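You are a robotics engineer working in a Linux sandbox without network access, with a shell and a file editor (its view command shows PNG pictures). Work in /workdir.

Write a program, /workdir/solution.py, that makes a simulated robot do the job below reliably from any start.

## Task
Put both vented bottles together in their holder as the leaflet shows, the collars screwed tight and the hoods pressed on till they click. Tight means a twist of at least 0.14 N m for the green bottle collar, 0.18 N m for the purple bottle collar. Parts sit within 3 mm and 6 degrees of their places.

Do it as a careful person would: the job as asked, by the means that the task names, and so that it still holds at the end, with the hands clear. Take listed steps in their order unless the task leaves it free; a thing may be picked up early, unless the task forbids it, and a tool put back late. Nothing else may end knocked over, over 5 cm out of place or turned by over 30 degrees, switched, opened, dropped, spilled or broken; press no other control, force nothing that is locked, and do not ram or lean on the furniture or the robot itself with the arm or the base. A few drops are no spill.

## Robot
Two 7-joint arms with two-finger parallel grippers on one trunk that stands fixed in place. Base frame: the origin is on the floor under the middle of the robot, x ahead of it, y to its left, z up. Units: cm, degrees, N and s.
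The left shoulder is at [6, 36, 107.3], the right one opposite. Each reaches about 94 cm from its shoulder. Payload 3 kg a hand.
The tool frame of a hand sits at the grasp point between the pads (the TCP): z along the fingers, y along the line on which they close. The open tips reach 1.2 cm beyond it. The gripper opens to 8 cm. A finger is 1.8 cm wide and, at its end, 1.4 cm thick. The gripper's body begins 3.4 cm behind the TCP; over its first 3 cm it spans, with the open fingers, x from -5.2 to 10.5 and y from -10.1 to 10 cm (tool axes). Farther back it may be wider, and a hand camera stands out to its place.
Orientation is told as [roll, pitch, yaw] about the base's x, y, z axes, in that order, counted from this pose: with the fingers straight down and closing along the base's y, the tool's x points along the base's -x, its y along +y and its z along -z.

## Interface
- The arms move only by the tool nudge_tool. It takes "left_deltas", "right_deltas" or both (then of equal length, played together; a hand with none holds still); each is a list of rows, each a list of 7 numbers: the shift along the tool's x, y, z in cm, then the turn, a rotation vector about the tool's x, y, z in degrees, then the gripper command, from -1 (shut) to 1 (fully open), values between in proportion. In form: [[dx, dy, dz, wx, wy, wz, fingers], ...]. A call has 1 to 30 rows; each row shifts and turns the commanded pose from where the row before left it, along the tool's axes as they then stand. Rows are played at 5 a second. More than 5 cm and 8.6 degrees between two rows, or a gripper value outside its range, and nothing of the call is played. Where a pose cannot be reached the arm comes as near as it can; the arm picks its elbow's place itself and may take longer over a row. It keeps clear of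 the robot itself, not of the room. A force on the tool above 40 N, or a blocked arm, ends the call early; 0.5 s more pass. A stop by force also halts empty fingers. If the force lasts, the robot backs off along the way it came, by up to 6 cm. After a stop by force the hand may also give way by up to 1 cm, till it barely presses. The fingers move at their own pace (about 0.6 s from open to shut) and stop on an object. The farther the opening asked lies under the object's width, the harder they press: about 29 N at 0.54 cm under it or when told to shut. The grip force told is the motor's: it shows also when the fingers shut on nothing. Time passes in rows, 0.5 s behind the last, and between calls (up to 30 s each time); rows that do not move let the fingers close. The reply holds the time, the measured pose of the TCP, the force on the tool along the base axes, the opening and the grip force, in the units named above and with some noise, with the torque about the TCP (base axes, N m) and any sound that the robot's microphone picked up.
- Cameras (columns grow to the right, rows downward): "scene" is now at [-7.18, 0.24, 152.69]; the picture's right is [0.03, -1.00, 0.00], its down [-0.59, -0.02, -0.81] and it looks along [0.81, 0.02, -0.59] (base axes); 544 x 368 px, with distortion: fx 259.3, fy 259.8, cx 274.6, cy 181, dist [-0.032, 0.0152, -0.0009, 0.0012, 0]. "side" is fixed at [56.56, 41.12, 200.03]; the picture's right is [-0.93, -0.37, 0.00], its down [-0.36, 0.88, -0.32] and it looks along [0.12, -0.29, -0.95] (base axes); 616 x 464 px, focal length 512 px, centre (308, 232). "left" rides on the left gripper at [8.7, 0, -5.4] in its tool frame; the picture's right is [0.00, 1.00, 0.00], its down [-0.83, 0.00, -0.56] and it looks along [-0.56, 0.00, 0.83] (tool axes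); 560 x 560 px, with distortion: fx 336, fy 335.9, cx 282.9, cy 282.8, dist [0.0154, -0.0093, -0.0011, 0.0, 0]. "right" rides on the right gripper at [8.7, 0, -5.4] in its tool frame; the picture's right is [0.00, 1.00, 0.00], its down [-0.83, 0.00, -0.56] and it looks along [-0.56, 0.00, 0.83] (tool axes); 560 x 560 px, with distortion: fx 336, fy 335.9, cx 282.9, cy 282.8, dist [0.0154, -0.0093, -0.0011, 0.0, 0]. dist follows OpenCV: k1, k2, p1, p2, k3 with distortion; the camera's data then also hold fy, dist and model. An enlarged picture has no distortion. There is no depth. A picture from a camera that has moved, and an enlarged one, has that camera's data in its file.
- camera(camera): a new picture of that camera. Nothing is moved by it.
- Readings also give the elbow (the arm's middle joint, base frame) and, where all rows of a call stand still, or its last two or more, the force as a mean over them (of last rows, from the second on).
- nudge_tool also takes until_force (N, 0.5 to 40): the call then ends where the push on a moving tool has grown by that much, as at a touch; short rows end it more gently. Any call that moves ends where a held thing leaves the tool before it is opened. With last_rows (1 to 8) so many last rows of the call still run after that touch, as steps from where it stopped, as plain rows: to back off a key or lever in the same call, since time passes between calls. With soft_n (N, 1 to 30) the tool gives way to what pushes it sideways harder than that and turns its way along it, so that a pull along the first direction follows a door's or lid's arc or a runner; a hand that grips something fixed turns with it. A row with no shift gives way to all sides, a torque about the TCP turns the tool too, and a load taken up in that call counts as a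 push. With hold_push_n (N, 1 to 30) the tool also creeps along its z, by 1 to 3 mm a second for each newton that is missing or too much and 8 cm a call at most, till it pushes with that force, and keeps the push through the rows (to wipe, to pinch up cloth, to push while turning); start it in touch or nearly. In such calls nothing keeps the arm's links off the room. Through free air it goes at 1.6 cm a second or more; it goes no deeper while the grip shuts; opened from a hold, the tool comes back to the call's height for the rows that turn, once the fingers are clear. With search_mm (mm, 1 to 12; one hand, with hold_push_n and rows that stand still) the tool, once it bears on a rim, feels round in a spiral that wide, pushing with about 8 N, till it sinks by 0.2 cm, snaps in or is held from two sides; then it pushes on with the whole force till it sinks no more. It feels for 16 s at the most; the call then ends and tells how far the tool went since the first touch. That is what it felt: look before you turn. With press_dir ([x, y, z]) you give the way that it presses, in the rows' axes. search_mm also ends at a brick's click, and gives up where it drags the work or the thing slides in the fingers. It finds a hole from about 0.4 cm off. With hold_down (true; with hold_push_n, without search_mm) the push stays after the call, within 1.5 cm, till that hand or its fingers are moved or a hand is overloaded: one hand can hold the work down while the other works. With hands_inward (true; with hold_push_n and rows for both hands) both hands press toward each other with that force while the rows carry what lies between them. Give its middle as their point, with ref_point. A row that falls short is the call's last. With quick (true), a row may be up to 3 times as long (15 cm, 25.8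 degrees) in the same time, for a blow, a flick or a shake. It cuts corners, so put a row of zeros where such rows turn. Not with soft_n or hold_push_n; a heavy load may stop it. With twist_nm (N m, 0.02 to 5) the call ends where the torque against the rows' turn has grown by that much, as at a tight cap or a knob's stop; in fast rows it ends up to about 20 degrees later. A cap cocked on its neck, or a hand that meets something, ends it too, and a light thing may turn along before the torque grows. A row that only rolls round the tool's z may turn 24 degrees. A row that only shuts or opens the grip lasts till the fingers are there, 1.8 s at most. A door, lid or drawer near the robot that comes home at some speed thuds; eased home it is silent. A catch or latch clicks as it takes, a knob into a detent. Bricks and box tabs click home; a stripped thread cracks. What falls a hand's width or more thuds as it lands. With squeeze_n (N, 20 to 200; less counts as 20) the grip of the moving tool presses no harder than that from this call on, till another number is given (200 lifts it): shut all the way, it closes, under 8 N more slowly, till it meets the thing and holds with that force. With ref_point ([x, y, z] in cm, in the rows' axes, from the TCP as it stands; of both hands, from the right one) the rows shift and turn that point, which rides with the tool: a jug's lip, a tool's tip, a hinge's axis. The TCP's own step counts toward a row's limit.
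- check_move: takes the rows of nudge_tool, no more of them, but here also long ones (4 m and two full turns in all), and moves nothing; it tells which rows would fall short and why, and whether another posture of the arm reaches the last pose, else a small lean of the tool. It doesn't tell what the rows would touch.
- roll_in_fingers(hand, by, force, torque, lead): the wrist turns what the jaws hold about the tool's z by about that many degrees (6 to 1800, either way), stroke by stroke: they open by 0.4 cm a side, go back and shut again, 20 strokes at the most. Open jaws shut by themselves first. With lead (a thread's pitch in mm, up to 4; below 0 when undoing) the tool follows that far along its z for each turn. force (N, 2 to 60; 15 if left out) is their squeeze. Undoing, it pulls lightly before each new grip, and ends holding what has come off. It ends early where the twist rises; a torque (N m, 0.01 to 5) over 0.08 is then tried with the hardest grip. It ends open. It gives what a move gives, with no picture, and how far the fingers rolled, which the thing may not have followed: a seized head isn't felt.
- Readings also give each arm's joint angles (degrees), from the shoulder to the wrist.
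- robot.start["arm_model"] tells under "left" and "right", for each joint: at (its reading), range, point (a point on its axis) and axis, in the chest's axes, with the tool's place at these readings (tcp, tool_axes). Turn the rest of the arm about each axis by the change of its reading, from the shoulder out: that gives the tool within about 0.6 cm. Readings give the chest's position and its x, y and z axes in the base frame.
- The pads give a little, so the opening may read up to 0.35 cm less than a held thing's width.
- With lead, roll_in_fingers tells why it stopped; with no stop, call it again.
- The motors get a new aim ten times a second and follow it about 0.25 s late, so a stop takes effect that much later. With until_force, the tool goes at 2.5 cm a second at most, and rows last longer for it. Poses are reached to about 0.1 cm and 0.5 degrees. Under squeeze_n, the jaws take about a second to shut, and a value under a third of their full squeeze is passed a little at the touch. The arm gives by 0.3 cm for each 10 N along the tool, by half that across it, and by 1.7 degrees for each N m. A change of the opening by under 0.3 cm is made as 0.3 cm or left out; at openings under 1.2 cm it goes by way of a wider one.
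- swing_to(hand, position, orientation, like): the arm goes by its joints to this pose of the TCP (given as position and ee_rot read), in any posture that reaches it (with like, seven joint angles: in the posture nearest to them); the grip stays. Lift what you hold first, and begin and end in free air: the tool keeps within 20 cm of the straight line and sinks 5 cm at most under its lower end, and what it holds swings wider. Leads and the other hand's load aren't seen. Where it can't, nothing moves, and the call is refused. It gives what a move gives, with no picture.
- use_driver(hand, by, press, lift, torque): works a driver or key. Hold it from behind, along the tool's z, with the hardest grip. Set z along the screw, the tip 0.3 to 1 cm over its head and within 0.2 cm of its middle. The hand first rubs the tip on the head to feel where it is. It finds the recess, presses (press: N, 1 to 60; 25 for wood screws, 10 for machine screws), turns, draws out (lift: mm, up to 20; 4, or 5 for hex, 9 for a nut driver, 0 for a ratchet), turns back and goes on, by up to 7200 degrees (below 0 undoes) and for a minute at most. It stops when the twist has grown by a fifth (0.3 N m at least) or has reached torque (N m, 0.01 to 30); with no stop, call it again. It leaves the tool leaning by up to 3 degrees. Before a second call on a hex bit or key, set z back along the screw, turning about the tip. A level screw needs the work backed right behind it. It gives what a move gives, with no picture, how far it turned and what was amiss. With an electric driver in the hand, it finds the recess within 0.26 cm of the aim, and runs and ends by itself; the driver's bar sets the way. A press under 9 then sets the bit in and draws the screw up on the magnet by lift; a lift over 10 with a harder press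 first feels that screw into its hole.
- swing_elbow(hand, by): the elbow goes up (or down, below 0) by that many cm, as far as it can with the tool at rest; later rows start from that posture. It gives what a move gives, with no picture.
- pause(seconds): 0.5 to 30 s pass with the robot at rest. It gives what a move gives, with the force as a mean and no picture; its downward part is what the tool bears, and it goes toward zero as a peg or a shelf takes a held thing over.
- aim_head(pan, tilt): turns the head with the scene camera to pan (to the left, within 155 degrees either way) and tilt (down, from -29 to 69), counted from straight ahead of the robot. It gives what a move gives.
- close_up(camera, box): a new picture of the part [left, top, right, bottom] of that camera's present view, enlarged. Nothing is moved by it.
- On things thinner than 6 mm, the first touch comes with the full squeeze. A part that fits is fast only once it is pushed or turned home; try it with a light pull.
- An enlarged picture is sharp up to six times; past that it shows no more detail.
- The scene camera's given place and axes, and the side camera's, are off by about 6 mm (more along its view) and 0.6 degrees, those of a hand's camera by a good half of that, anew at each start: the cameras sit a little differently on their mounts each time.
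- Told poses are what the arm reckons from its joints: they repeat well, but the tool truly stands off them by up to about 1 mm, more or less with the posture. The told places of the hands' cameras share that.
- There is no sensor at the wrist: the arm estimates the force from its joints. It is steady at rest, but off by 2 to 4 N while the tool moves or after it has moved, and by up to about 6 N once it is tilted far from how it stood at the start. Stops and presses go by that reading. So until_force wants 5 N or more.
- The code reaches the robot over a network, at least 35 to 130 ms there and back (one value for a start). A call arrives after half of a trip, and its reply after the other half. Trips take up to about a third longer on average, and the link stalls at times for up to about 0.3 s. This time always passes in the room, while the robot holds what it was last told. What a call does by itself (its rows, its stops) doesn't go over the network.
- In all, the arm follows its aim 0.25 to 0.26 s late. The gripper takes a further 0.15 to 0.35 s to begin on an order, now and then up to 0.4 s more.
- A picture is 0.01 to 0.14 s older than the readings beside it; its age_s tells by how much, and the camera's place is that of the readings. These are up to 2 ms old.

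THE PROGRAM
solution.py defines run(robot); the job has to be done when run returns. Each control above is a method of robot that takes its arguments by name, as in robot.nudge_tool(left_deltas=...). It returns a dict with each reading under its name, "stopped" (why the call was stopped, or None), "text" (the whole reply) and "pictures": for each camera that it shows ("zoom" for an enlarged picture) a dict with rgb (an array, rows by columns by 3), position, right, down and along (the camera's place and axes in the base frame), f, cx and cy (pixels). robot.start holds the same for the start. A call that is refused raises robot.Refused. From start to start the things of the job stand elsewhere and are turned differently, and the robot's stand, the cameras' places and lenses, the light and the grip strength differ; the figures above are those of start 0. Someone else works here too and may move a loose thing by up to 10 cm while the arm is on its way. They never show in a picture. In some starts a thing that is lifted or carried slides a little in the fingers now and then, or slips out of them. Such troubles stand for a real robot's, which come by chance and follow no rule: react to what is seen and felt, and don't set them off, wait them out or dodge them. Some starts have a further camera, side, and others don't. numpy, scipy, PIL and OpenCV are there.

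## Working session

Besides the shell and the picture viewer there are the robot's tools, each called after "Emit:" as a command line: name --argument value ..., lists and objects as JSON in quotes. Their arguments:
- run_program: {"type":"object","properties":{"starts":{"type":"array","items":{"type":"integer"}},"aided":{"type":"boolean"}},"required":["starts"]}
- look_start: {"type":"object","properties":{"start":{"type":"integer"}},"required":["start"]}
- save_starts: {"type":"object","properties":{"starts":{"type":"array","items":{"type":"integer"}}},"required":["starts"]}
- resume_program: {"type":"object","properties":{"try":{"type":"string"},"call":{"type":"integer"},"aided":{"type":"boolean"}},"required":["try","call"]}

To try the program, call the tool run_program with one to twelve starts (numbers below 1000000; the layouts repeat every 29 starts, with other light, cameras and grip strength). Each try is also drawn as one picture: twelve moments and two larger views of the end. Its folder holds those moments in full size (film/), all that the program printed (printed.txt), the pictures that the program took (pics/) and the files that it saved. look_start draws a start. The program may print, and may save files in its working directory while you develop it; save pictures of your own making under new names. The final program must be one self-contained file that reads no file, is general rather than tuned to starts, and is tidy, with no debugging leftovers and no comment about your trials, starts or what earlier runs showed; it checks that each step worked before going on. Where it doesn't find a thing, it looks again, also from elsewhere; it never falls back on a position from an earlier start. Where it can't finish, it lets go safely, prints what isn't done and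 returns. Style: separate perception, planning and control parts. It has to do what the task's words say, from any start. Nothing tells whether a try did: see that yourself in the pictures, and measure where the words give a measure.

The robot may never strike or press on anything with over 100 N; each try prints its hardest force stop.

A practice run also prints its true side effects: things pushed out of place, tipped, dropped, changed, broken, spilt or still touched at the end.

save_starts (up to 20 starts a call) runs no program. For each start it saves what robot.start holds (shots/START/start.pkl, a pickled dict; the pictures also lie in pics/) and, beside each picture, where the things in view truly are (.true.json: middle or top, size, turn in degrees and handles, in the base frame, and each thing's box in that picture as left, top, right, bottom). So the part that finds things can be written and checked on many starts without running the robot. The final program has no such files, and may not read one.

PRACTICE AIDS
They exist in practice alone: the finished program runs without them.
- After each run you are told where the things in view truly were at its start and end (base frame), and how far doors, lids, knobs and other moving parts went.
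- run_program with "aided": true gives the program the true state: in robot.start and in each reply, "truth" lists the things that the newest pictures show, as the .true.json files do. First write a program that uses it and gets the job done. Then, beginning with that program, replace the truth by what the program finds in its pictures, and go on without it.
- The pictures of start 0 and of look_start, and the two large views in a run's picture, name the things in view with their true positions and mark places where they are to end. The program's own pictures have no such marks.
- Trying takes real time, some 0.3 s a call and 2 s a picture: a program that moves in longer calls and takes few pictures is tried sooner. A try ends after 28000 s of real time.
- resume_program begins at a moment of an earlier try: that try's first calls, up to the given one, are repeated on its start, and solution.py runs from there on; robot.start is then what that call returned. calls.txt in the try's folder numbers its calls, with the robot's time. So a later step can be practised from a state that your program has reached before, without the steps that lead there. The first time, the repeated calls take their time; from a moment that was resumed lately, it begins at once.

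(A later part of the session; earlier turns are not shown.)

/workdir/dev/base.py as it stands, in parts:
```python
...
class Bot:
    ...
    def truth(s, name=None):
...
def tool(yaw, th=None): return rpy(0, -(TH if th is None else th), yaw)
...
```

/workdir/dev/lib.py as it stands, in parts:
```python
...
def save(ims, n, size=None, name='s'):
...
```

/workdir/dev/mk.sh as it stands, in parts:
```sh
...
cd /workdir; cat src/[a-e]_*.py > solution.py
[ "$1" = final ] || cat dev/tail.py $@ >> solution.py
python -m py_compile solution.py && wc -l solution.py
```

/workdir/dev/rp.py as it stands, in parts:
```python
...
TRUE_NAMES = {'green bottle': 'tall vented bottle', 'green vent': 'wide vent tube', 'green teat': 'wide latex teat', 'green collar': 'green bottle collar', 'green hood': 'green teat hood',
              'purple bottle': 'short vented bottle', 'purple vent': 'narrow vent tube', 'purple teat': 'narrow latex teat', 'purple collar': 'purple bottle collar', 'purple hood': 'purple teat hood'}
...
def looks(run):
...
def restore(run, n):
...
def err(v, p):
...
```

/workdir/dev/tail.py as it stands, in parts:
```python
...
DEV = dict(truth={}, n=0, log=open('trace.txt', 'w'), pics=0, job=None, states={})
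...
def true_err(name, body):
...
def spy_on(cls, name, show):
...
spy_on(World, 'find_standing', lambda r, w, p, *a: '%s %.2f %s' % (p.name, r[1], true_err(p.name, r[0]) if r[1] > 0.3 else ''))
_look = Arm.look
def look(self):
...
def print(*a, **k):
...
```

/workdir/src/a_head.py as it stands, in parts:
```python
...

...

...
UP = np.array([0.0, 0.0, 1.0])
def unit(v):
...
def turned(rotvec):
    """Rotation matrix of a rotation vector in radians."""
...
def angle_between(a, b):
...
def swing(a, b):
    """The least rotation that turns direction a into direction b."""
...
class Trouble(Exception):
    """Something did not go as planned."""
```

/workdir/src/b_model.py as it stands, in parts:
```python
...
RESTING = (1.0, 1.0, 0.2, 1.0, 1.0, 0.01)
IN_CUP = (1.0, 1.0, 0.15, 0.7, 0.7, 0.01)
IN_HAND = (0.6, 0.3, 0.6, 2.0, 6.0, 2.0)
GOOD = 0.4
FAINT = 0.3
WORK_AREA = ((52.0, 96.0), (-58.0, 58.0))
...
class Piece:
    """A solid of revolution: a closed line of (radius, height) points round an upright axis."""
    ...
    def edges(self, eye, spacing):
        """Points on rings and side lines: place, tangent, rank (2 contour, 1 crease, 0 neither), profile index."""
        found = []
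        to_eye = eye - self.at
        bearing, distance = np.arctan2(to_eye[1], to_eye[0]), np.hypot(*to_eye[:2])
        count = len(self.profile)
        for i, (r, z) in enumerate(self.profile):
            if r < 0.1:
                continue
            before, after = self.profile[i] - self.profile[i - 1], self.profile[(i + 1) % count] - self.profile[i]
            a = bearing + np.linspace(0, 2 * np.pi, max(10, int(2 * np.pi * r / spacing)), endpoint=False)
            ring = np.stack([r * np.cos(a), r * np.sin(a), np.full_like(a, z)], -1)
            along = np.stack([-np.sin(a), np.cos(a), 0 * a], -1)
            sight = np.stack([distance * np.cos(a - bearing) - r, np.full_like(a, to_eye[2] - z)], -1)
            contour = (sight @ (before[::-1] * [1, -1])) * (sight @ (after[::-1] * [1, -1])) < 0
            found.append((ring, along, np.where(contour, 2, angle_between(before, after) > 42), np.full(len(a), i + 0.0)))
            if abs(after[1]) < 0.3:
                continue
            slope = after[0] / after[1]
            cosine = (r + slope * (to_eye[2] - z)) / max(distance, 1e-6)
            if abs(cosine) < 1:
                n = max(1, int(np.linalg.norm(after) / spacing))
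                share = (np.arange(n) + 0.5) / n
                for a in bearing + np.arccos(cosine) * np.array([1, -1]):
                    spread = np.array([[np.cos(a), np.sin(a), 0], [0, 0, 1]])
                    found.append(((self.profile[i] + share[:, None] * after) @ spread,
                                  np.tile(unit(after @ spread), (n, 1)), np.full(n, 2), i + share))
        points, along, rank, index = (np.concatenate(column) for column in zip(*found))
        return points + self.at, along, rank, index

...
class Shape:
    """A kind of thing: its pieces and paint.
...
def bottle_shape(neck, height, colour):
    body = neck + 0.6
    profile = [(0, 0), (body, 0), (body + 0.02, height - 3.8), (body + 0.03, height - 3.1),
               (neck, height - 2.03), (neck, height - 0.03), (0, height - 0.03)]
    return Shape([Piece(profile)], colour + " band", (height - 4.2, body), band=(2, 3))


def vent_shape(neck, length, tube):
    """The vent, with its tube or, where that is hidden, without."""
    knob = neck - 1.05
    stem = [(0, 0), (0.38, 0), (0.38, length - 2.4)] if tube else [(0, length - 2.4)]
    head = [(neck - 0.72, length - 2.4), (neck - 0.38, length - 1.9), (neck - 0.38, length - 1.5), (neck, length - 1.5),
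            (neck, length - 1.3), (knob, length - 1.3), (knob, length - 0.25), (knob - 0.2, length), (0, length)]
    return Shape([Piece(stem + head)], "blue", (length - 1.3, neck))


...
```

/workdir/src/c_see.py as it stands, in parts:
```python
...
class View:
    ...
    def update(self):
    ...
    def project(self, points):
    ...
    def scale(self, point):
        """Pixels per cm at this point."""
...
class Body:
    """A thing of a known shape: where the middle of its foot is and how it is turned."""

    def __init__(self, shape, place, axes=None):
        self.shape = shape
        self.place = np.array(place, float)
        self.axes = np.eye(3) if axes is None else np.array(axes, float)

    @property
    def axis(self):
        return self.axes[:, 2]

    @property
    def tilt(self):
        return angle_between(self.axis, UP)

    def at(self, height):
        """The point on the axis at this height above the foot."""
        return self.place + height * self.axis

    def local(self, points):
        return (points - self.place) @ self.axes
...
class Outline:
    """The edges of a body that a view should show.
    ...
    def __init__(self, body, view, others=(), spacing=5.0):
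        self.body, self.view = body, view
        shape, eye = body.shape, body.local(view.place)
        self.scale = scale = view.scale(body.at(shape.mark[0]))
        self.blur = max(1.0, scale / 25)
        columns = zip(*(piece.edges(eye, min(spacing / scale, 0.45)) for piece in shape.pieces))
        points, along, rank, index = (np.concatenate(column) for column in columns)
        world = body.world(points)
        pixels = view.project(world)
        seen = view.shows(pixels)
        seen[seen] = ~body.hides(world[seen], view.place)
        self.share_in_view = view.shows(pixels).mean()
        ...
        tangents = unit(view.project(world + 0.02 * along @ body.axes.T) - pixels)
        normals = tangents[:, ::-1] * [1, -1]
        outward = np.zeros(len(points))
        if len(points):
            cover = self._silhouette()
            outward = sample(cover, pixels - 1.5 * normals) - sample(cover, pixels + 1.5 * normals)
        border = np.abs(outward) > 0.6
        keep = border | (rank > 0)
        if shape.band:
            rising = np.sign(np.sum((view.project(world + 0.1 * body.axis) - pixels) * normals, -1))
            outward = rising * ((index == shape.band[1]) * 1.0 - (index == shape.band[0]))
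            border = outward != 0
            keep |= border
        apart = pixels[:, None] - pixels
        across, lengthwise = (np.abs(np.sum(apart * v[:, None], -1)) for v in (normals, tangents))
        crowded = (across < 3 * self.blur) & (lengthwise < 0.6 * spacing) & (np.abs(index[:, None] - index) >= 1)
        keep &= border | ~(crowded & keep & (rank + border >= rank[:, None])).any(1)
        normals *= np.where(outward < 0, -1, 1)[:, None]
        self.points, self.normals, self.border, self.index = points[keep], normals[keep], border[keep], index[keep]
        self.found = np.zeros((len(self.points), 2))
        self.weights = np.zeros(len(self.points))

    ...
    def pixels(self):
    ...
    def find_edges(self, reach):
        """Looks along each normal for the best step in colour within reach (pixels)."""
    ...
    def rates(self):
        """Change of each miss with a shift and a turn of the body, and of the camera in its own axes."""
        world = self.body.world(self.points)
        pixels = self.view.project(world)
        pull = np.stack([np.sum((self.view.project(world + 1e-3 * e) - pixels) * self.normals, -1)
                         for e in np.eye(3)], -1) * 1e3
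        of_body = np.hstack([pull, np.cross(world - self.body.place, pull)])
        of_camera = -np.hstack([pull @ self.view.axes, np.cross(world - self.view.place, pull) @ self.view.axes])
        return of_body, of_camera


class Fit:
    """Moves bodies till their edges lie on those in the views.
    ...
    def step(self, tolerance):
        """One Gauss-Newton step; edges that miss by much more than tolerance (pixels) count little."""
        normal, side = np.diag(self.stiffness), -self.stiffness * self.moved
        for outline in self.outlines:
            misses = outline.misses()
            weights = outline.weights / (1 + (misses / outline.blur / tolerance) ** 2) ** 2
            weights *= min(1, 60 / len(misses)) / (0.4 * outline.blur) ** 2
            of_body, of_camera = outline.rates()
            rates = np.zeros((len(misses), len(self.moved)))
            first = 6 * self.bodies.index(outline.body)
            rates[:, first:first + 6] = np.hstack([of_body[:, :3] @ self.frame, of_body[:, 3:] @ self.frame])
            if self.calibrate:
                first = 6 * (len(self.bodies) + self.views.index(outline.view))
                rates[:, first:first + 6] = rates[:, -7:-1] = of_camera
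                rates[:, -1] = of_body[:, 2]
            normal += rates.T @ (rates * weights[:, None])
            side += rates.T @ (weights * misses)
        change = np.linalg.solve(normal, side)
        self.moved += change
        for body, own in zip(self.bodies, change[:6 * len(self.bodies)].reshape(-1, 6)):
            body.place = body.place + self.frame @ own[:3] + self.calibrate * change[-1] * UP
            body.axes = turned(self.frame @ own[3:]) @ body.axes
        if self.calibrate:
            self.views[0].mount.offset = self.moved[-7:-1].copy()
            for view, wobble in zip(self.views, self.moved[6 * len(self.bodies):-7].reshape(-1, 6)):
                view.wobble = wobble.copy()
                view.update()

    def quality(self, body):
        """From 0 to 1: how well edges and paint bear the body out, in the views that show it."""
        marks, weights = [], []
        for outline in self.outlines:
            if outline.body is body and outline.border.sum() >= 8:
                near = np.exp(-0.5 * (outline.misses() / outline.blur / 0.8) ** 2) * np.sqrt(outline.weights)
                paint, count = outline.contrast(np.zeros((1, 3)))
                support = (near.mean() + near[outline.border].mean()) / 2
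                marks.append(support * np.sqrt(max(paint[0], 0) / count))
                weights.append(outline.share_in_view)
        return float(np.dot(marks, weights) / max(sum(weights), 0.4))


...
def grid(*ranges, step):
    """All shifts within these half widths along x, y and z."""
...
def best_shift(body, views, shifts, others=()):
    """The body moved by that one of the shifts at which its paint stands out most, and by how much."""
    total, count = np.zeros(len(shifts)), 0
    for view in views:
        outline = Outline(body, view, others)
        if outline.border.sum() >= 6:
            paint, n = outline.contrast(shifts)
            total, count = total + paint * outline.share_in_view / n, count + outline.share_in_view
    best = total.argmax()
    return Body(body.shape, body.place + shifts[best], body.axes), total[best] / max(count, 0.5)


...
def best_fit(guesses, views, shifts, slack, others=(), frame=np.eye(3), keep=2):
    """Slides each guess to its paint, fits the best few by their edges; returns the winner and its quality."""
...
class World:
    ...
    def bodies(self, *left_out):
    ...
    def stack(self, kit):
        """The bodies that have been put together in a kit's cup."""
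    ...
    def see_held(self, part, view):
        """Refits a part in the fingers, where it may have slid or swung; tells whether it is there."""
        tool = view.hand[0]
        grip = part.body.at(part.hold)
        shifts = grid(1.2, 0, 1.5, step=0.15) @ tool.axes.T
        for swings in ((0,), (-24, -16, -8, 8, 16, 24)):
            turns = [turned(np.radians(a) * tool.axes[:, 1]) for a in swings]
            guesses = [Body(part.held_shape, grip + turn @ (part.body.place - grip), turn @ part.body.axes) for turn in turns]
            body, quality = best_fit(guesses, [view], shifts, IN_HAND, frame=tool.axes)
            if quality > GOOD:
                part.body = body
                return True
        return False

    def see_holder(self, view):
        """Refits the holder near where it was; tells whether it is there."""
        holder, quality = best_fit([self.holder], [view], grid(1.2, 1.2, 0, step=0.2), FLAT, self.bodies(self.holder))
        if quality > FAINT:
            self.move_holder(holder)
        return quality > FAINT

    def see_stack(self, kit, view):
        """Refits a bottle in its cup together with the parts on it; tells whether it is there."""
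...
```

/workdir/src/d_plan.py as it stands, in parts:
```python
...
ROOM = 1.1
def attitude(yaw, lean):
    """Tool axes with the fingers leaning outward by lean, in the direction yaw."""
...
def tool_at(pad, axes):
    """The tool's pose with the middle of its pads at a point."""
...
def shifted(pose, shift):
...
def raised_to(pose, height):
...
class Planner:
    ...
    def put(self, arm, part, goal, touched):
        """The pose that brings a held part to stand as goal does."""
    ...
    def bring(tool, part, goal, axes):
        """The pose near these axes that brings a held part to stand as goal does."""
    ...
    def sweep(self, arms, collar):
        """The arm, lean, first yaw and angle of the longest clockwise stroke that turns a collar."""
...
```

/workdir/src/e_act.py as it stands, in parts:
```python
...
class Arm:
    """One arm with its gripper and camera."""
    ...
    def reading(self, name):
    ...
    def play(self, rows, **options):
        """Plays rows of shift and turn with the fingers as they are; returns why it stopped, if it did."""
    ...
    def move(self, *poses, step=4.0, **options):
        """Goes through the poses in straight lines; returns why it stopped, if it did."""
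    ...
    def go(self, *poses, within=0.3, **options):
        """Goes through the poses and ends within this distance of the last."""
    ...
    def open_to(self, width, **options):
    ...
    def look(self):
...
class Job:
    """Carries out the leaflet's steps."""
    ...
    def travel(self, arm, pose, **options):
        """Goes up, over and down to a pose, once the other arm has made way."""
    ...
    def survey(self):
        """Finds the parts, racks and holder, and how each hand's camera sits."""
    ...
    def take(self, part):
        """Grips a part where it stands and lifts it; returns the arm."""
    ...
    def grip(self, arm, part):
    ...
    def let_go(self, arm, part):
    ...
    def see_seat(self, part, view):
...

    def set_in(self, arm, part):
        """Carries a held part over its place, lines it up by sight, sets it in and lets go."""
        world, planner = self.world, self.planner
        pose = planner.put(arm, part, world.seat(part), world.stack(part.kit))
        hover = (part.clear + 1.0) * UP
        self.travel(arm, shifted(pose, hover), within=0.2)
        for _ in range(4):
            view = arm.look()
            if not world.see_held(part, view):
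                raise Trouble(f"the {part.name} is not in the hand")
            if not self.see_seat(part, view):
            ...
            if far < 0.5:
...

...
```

View /workdir/dev/out/s.png

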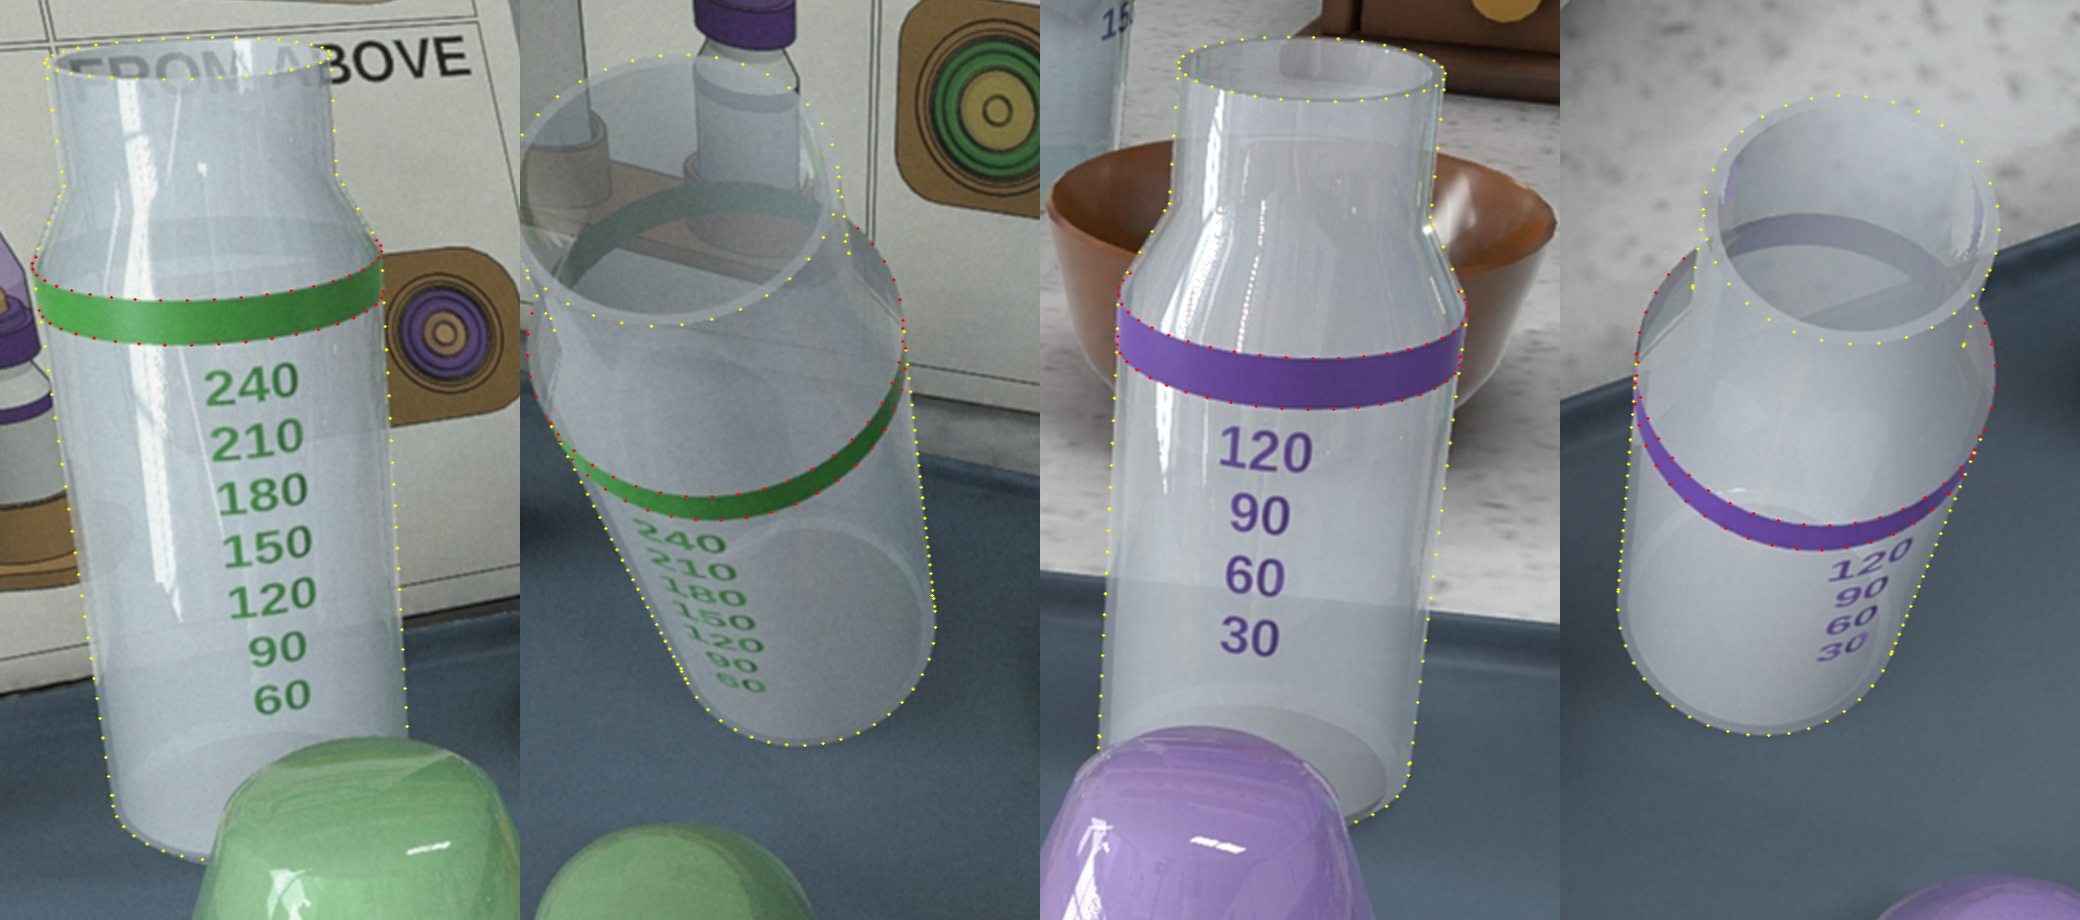

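```bash
cd /workdir; python - <<'EOF'
s=open('src/b_model.py').read()
a=s.index('    profile = [(0, 0), (body, 0)'); b=s.index('def vent_shape')
s=s[:a]+'''    profile = [(0, 0), (body - 0.2, 0), (body, 0.2), (body + 0.03, height - 3.83), (body + 0.04, height - 3.13),
               (neck, height - 1.9), (neck, height), (0, height)]
    return Shape([Piece(profile)], colour + " band", (height - 4.0, body), band=(3, 4))


'''+s[b:]
s=s.replace("IN_HAND = (0.6, 0.3, 0.6, 2.0, 6.0, 2.0)","IN_HAND = (0.2, 0.1, 0.6, 1.0, 4.0, 0.01)")
open('src/b_model.py','w').write(s)

s=open('src/c_see.py').read()
s=s.replace('''    def at(self, height):''','''    @property
    def middle(self):
        """The middle of the painted bulk, which pictures pin down best."""
        return self.at(self.shape.mark[0])

    def at(self, height):''')
s=s.replace("np.cross(world - self.body.place, pull)","np.cross(world - self.body.middle, pull)")
s=s.replace('''            body.place = body.place + self.frame @ own[:3] + self.calibrate * change[-1] * UP
            body.axes = turned(self.frame @ own[3:]) @ body.axes
''','''            middle = body.middle + self.frame @ own[:3] + self.calibrate * change[-1] * UP
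            body.axes = turned(self.frame @ own[3:]) @ body.axes
            body.place = body.place + middle - body.middle
''').replace("view.scale(body.at(shape.mark[0]))","view.scale(body.middle)")
s=s.replace('''    best = total.argmax()
    return Body(body.shape, body.place + shifts[best], body.axes), total[best] / max(count, 0.5)''','''    total /= max(count, 0.5)
    best = np.argmax(total - 0.015 * np.linalg.norm(shifts, axis=1))
    return Body(body.shape, body.place + shifts[best], body.axes), total[best]''')
a=s.index('        tool = view.hand[0]'); b=s.index('    def see_holder')
s=s[:a]+'''        across, grip = view.hand[0].axes[:, 1], part.body.at(part.hold)
        frame = np.column_stack([unit(np.cross(across, part.body.axis)), across, part.body.axis])
        best = (None, 0.0)
        for swings, aside in (((0,), 0), ((-24, -16, -8, 0, 8, 16, 24), 0.6)):
            turns = [turned(np.radians(a) * across) for a in swings]
            guesses = [Body(part.held_shape, grip + turn @ (part.body.place - grip), turn @ part.body.axes) for turn in turns]
            shifts = grid(aside, 0, 1.6, step=0.1) @ frame.T
            best = max(best, best_fit(guesses, [view], shifts, IN_HAND, frame=frame, keep=3), key=second)
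            if best[1] > SURE:
                break
        if best[1] > GOOD:
            part.body = best[0]
        return best[1] > GOOD

'''+s[b:]
s=s.rstrip('\n')+'''

    def see_seated(self, part, view):
        """Refits a part that was set in its place; returns how far aside, too high and tilted it is."""
        if part.kind == "bottle":
            self.see_holder(view)
        else:
            self.see_stack(part.kit, view)
        others = self.bodies(part.body)
        body, quality = best_fit([part.body], [view], grid(0.3, 0.3, 1.2, step=0.1), SET_ON, others)
        if quality <= FAINT:
            return np.inf, np.inf, np.inf
        part.body = body
        seat = self.seat(part)
        off = (body.middle - seat.middle) @ seat.axes
        return np.hypot(*off[:2]), off[2], angle_between(body.axis, seat.axis)


'''
open('src/c_see.py','w').write(s)
s=open('src/b_model.py').read()
s=s.replace("GOOD = 0.4\n","SET_ON = (0.3, 0.3, 0.5, 3.0, 3.0, 0.01)\nSURE = 0.6\nGOOD = 0.4\n")
open('src/b_model.py','w').write(s)

s=open('src/e_act.py').read()
a=s.index('    def set_in(self'); 
s=s[:a]+'''    def lower(self, arm, pose):
        """Goes straight down to a pose and a little past it till the load bears; returns how far short it ends."""
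        for force in (6, 9):
            stopped = arm.move(shifted(pose, -0.25 * UP), step=0.3, until_force=force)
            short = arm.pose.place[2] - pose.place[2]
            if not stopped or short < 0.3:
                break
        return short

    def set_in(self, arm, part):
        """Carries a held part over its place, lines it up by sight and sets it in."""
        world, planner = self.world, self.planner
        pose = planner.put(arm, part, world.seat(part), world.stack(part.kit))
        hover = (part.clear + 1.0) * UP
        self.travel(arm, shifted(pose, hover), within=0.2)
        for _ in range(6):
            view = arm.look()
            if not world.see_held(part, view):
                raise Trouble(f"the {part.name} is not in the hand")
            if not self.see_seat(part, view):
                raise Moved("the holder is not where it was")
            pose = planner.bring(arm.pose, part, world.seat(part), pose.axes)
            goal = shifted(pose, hover)
            if np.linalg.norm(arm.pose.place - goal.place) > 0.5:
                arm.go(raised_to(goal, arm.pose.place[2]), goal, within=0.1, step=2.0)
                continue
            near = shifted(pose, min(part.clear + 0.4, 3.3 if part.kind == "bottle" else 1.7) * UP)
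            arm.go(raised_to(near, arm.pose.place[2]), within=0.1)
            arm.go(near, within=0.07, step=1.0, until_force=8)
            short = self.lower(arm, pose)
            print("   short %.2f" % short, arm.reading("wrist_force"))
            if short < 0.4:
                return
            arm.go(goal, within=0.1, step=1.5)
        raise Trouble(f"the {part.name} does not go in")

    def place(self, part):
        for _ in range(3):
            try:
                arm = self.take(part)
                self.set_in(arm, part)
                self.let_go(arm, part)
                arm.go(shifted(arm.pose, 3.0 * UP), within=0.2, step=2.0)
                aside, high, tilt = self.world.see_seated(part, arm.look())
                print("   seated", part.name, "aside %.2f high %.2f tilt %.1f" % (aside, high, tilt))
                if aside < 0.4 and abs(high) < 0.3 and tilt < 6:
                    part.placed = True
                    return
            except Trouble as trouble:
                print("trouble:", trouble)
                if any(arm.load for arm in self.arms):
                    raise
        raise Trouble("gave up")

    # Screwing and pressing

    def stroke(self, arm, collar, angle, push, **options):
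        """Turns a gripped collar clockwise about its axis while pushing it down."""
        pose = arm.pose
        down = -UP @ pose.axes
        pivot = pose.local(collar.body.at(collar.hold))
        count = int(np.ceil(angle / options.pop("rate", 7)))
        rows = [[0, 0, 0, *(down * angle / count)]] * count
        if push:
            options.update(hold_push_n=push, press_dir=down.tolist())
        return arm.play(rows, ref_point=pivot.tolist(), **options)

    def regrip(self, arm, collar, axes):
        """Opens, winds back round the collar to these axes, lines up by sight and shuts again."""
        arm.open_to(collar.width + ROOM)
        arm.go(tool_at(collar.body.at(collar.hold), axes), within=0.25, step=2.0)
        aside, high, tilt = self.world.see_seated(collar, arm.look())
        print("   collar aside %.2f high %.2f tilt %.1f" % (aside, high, tilt))
        if not np.isfinite(aside):
            raise Moved(f"the {collar.name} is not where it was")
        arm.go(tool_at(collar.body.at(collar.hold), axes), within=0.1)
        self.grip(arm, collar)
        return high

    def screw(self, collar):
        arm, lean, yaw, angle = self.planner.sweep(self.arms, collar)
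        print("sweep", arm.side, lean, yaw, angle)
        axes = attitude(yaw, lean)
        arm.fingers = (collar.width + ROOM) / 4 - 1
        self.travel(arm, tool_at(collar.body.at(collar.hold), axes))
        for _ in range(int(760 / angle)):
            if self.regrip(arm, collar, axes) < -0.52:
                pass
            self.stroke(arm, collar, angle, 8)
        self.regrip(arm, collar, axes)
        self.tighten(arm, collar, angle)

    def tighten(self, arm, collar, angle):
        arm.open_to(collar.width + ROOM)

    def run(self):
        self.survey()
        for step in range(4):
            for kit in self.world.kits:
                self.place(kit.parts[step])
                if step == 3:
                    self.screw(kit.collar)


def run(robot):
    try:
        Job(robot).run()
    except Trouble as trouble:
        print("Not done:", trouble)
'''
open('src/e_act.py','w').write(s)
s=open('src/a_head.py').read()
s+='''class Moved(Trouble):
    """The holder is no longer where it was seen."""


'''
open('src/a_head.py','w').write(s)
s=open('dev/tail.py').read()
s=s.replace("_look = Arm.look","""def yaws(p):
    T = DEV['truth']; return 'yaw %g bottle %g z %s' % (T[TRUE_NAMES[p.name]]['yaw'], T[TRUE_NAMES[p.kit.bottle.name]]['yaw'], T[TRUE_NAMES[p.name]]['foot_top_z'][0]) if TRUE_NAMES[p.name] in T else ''
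spy_on(World, 'see_seated', lambda r, w, p, *a: '%s %s %s %s' % (p.name, np.array(r), true_err(p.name, p.body), yaws(p)))
_look = Arm.look""")
open('dev/tail.py','w').write(s)
EOF
cat > dev/t8.py <<'EOF'
exec(open('/workdir/dev/rp.py').read())
for n in (23, 29, 53):
    w, v, P = restore('018', n); p = P['purple bottle' if n < 40 else 'green bottle']
    p.body, q = best_fit([p.body], [v], grid(1.5,1.5,0,step=.15), RESTING, w.bodies(p.body)); print(n, q, err(v, p))
for n in (33, 57):
    w, v, P = restore('018', n); p = v.load; p.body.place -= [0,0,0.3]; print(n, w.see_held(p, v), err(v, p), Fit([p.body], [v], [IN_HAND]).run((1.5,)).quality(p.body))
EOF
python dev/t8.py; dev/mk.sh
```

```text
23 0.66763651033185 purple bottle err [ 0.14 -0.02  0.04] tilt 0.0/0
29 0.6784483925998225 purple bottle err [ 0.14 -0.03  0.07] tilt 0.1/0
53 0.5963812380609468 green bottle err [-0.21 -0.14  0.22] tilt 0.7/0
33 True purple bottle err [ 0.41  0.16 -0.09] tilt 1.0/0 0.5851057346963882
57 True green bottle err [ 0.25 -0.22 -0.2 ] tilt 0.5/0 0.5687670203638923
1393 solution.py
```

```bash
cd /workdir; cat > dev/t8.py <<'EOF'
exec(open('/workdir/dev/rp.py').read())
ims = []
def show(v, b, others=()):
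    o = Outline(b, v, others); o.find_edges(4); k = 3
    im = cv2.resize(v.rgb, None, fx=k, fy=k, interpolation=cv2.INTER_CUBIC)
    for p, f, wt in zip(o.pixels(), o.found, o.weights):
        cv2.circle(im, tuple(np.round(((p+.5)*k-.5)*8).astype(int)), 10, (255,0,0), -1, cv2.LINE_AA, 3)
        if wt > .2: cv2.circle(im, tuple(np.round(((f+.5)*k-.5)*8).astype(int)), 10, (0,0,255), -1, cv2.LINE_AA, 3)
    lo, hi = (o.pixels().min(0)-12)*k, (o.pixels().max(0)+12)*k
    ims.append(im[int(lo[1]):int(hi[1]), int(lo[0]):int(hi[0])][::-1, ::-1])
for n in (53,):
    w, v, P = restore('018', n); p = P['purple bottle' if n < 40 else 'green bottle']
    p.body, q = best_fit([p.body], [v], grid(1.5,1.5,0,step=.15), RESTING, w.bodies(p.body)); print(n, q, err(v, p)); show(v, p.body)
for n in (33, 57):
    w, v, P = restore('018', n); p = v.load; p.body.place -= [0,0,0.3]; print(n, w.see_held(p, v), err(v, p)); show(v, p.body)
save(ims, 3)
EOF
python dev/t8.py
```

```text
53 0.5963812380609468 green bottle err [-0.21 -0.14  0.22] tilt 0.7/0
33 True purple bottle err [ 0.41  0.16 -0.09] tilt 1.0/0
57 True green bottle err [ 0.25 -0.22 -0.2 ] tilt 0.5/0
```

View /workdir/dev/out/s.png

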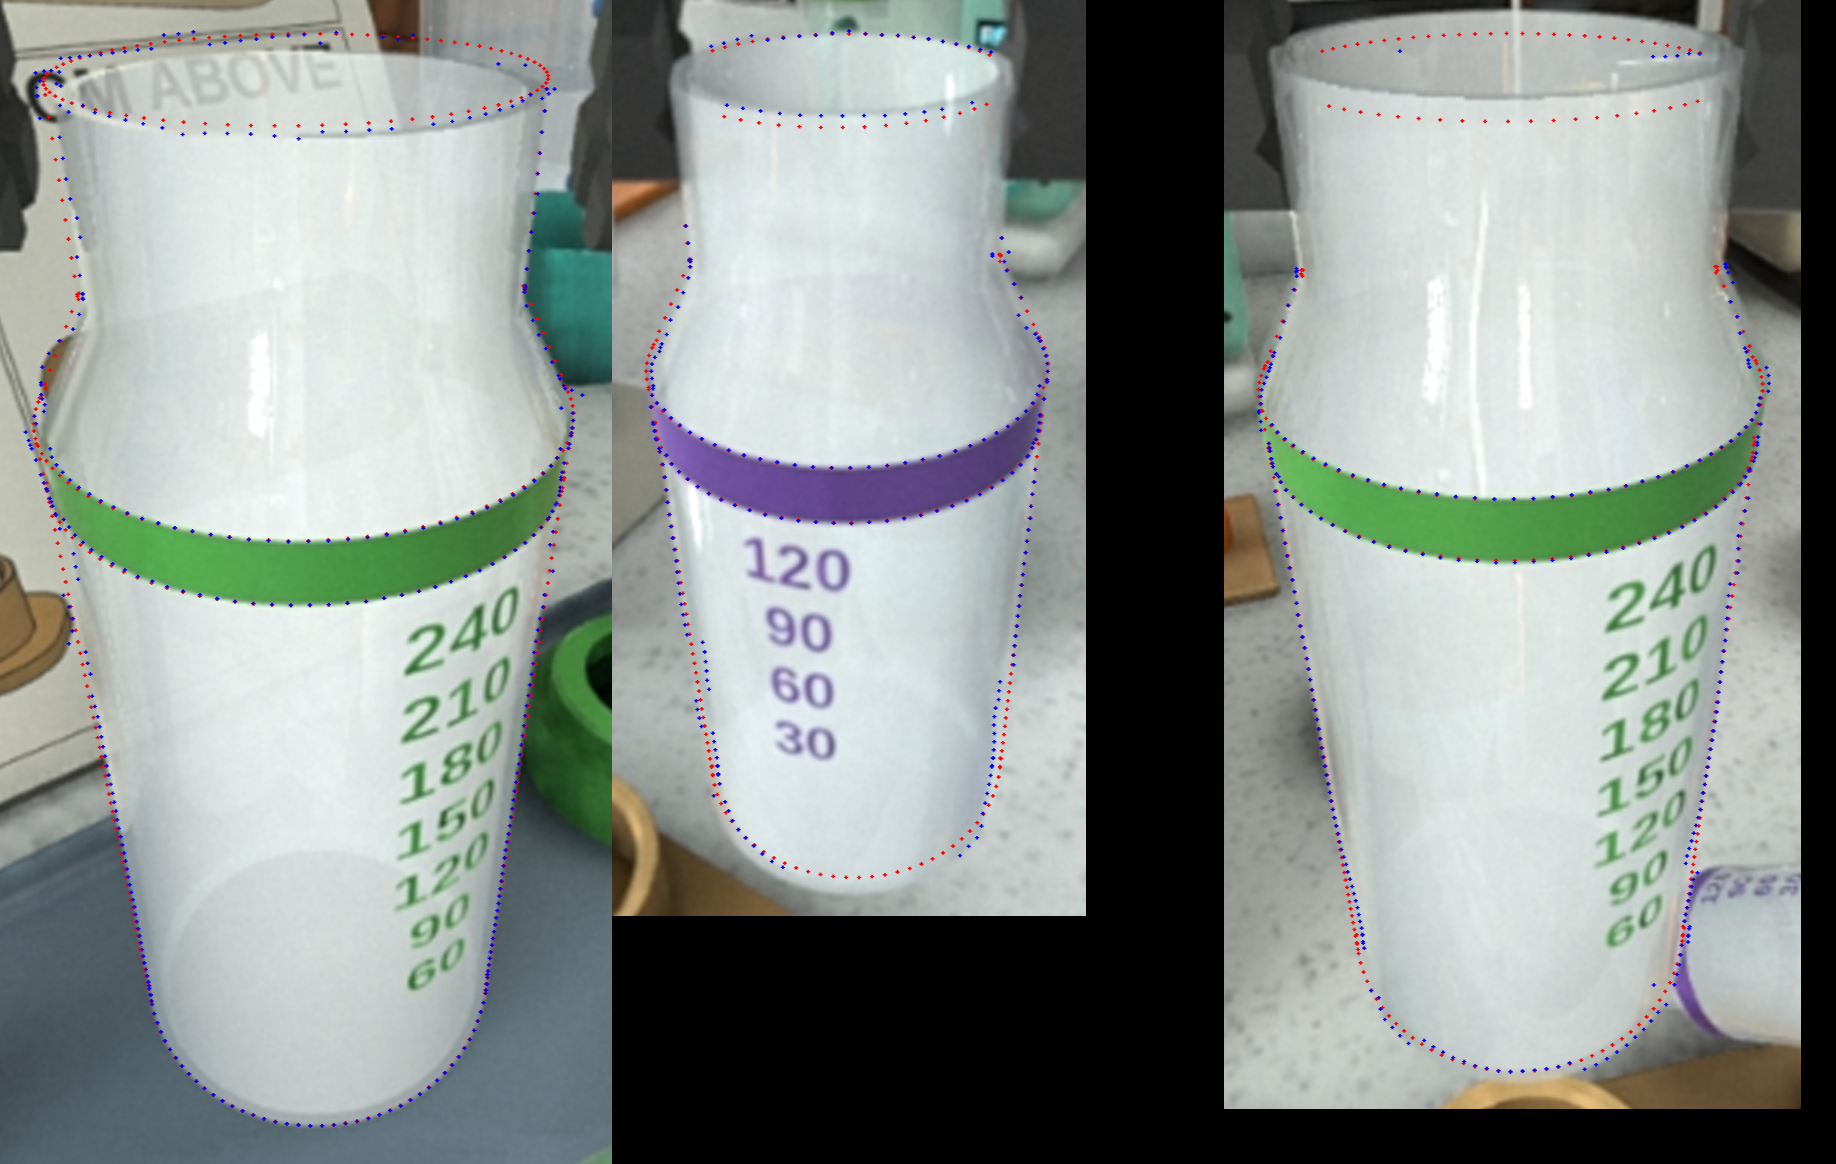

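```bash
cd /workdir; python - <<'EOF'
s=open('src/c_see.py').read()
a=s.index('        if shape.band:'); b=s.index('        apart = pixels')
s=s[:a]+'''        trust = np.ones(len(points))
        if shape.band:
            low, high = shape.band
            facing = np.sum((eye - points)[:, :2] * points[:, :2], -1) > 0
            rising = np.sign(np.sum((view.project(world + 0.1 * body.axis) - pixels) * normals, -1))
            ends = (index > low) & (index < high)
            outward = np.where(ends, outward, facing * rising * ((index == high) * 1.0 - (index == low)))
            border = outward != 0
            keep |= border
            trust = np.where(border, 1 + 2 * ends, np.where(index % 1 == 0, 0.15, 0.04))
'''+s[b:]
s=s.replace('''        self.points, self.normals, self.border, self.index = points[keep], normals[keep], border[keep], index[keep]
''','''        self.points, self.normals, self.border, self.trust = points[keep], normals[keep], border[keep], trust[keep]
''')
s=s.replace("weights *= min(1, 60 / len(misses)) / (0.4 * outline.blur) ** 2","weights *= outline.trust * min(1, 60 / outline.trust.sum()) / (0.4 * outline.blur) ** 2")
s=s.replace("support = (near.mean() + near[outline.border].mean()) / 2","support = (np.average(near, weights=np.sqrt(outline.trust)) + near[outline.border].mean()) / 2")
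open('src/c_see.py','w').write(s)
s=open('src/b_model.py').read()
s=s.replace("n = max(1, int(np.linalg.norm(after) / spacing))","n = max(2, int(np.linalg.norm(after) / spacing))")
open('src/b_model.py','w').write(s)
EOF
cat > dev/t8.py <<'EOF'
exec(open('/workdir/dev/rp.py').read())
for n in (23, 27, 29, 48, 50, 53):
    w, v, P = restore('018', n); p = P['purple bottle' if n < 40 else 'green bottle']
    p.body, q = best_fit([p.body], [v], grid(1.5,1.5,0,step=.15), RESTING, w.bodies(p.body)); print(n, '%.2f' % q, err(v, p))
for n in (33, 36, 38, 57, 59):
    w, v, P = restore('018', n); p = v.load; tool = v.hand[0]
    t = v.truth[TRUE_NAMES[p.name]]; ax = unit(tool.place+0.3*tool.axis-t['centre']); p.body = Body(p.shape, tool.place+0.3*tool.axis-ax*p.hold, swing(UP, ax))
    print(n, w.see_held(p, v), err(v, p), '%.2f' % Fit([p.body], [v], [IN_HAND]).run((1.5,)).quality(p.body))
EOF
python dev/t8.py
```

```text
23 0.74 purple bottle err [ 0.15 -0.02  0.04] tilt 0.0/0
27 0.74 purple bottle err [ 0.15 -0.03  0.05] tilt 0.0/0
29 0.83 purple bottle err [ 0.19 -0.03  0.02] tilt 0.2/0
48 0.77 green bottle err [-0.11 -0.2   0.11] tilt 0.2/0
50 0.78 green bottle err [-0.11 -0.19  0.14] tilt 0.2/0
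53 0.73 green bottle err [-0.12 -0.16  0.19] tilt 1.0/0
33 True purple bottle err [ 0.38  0.18 -0.09] tilt 0.8/0 0.74
36 True purple bottle err [ 0.38  0.12 -0.04] tilt 3.9/3 0.71
38 True purple bottle err [ 0.35  0.1  -0.09] tilt 6.7/6 0.73
57 True green bottle err [ 0.14 -0.16  0.02] tilt 1.0/0 0.70
59 True green bottle err [-0.04 -0.05  0.09] tilt 8.7/8 0.61
```

```bash
cd /workdir; cat > dev/t9.py <<'EOF'
exec(open('/workdir/dev/rp.py').read())
ims = []
for n in (3, 23, 68):
    n = min(k for k in looks('018') if k >= n and looks('018')[k]['side'] == 'right')
    w, v, P = restore('018', n); pose, op = v.hand
    for side in (1, -1):
        c = v.project(pose.world(np.array([0, side*(op/2+0.7), 0]))); x0, y0 = int(c[0])-50, int(c[1])-50
        im = cv2.resize(v.rgb[y0:y0+100, x0:x0+100], None, fx=6, fy=6, interpolation=cv2.INTER_CUBIC); im = (255*(im/255)**0.6).astype(np.uint8)
        for k in range(0, 100, 10):
            cv2.putText(im, str(x0+k), (k*6, 12), 0, 0.4, (255,0,0)); cv2.line(im, (k*6+3, 14), (k*6+3, 22), (255,0,0)); cv2.putText(im, str(y0+k), (0, k*6+7), 0, 0.4, (255,0,0)); cv2.line(im, (28, k*6+3), (36, k*6+3), (255,0,0))
        cv2.putText(im, '%d w%.2f s%d' % (n, op, side), (200, 590), 0, 0.7, (255,0,0), 2); ims.append(im)
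save([ims[i] for i in (0,2,4,1,3,5)], 3)
EOF
python dev/t9.py
```

```text
(no output)
```

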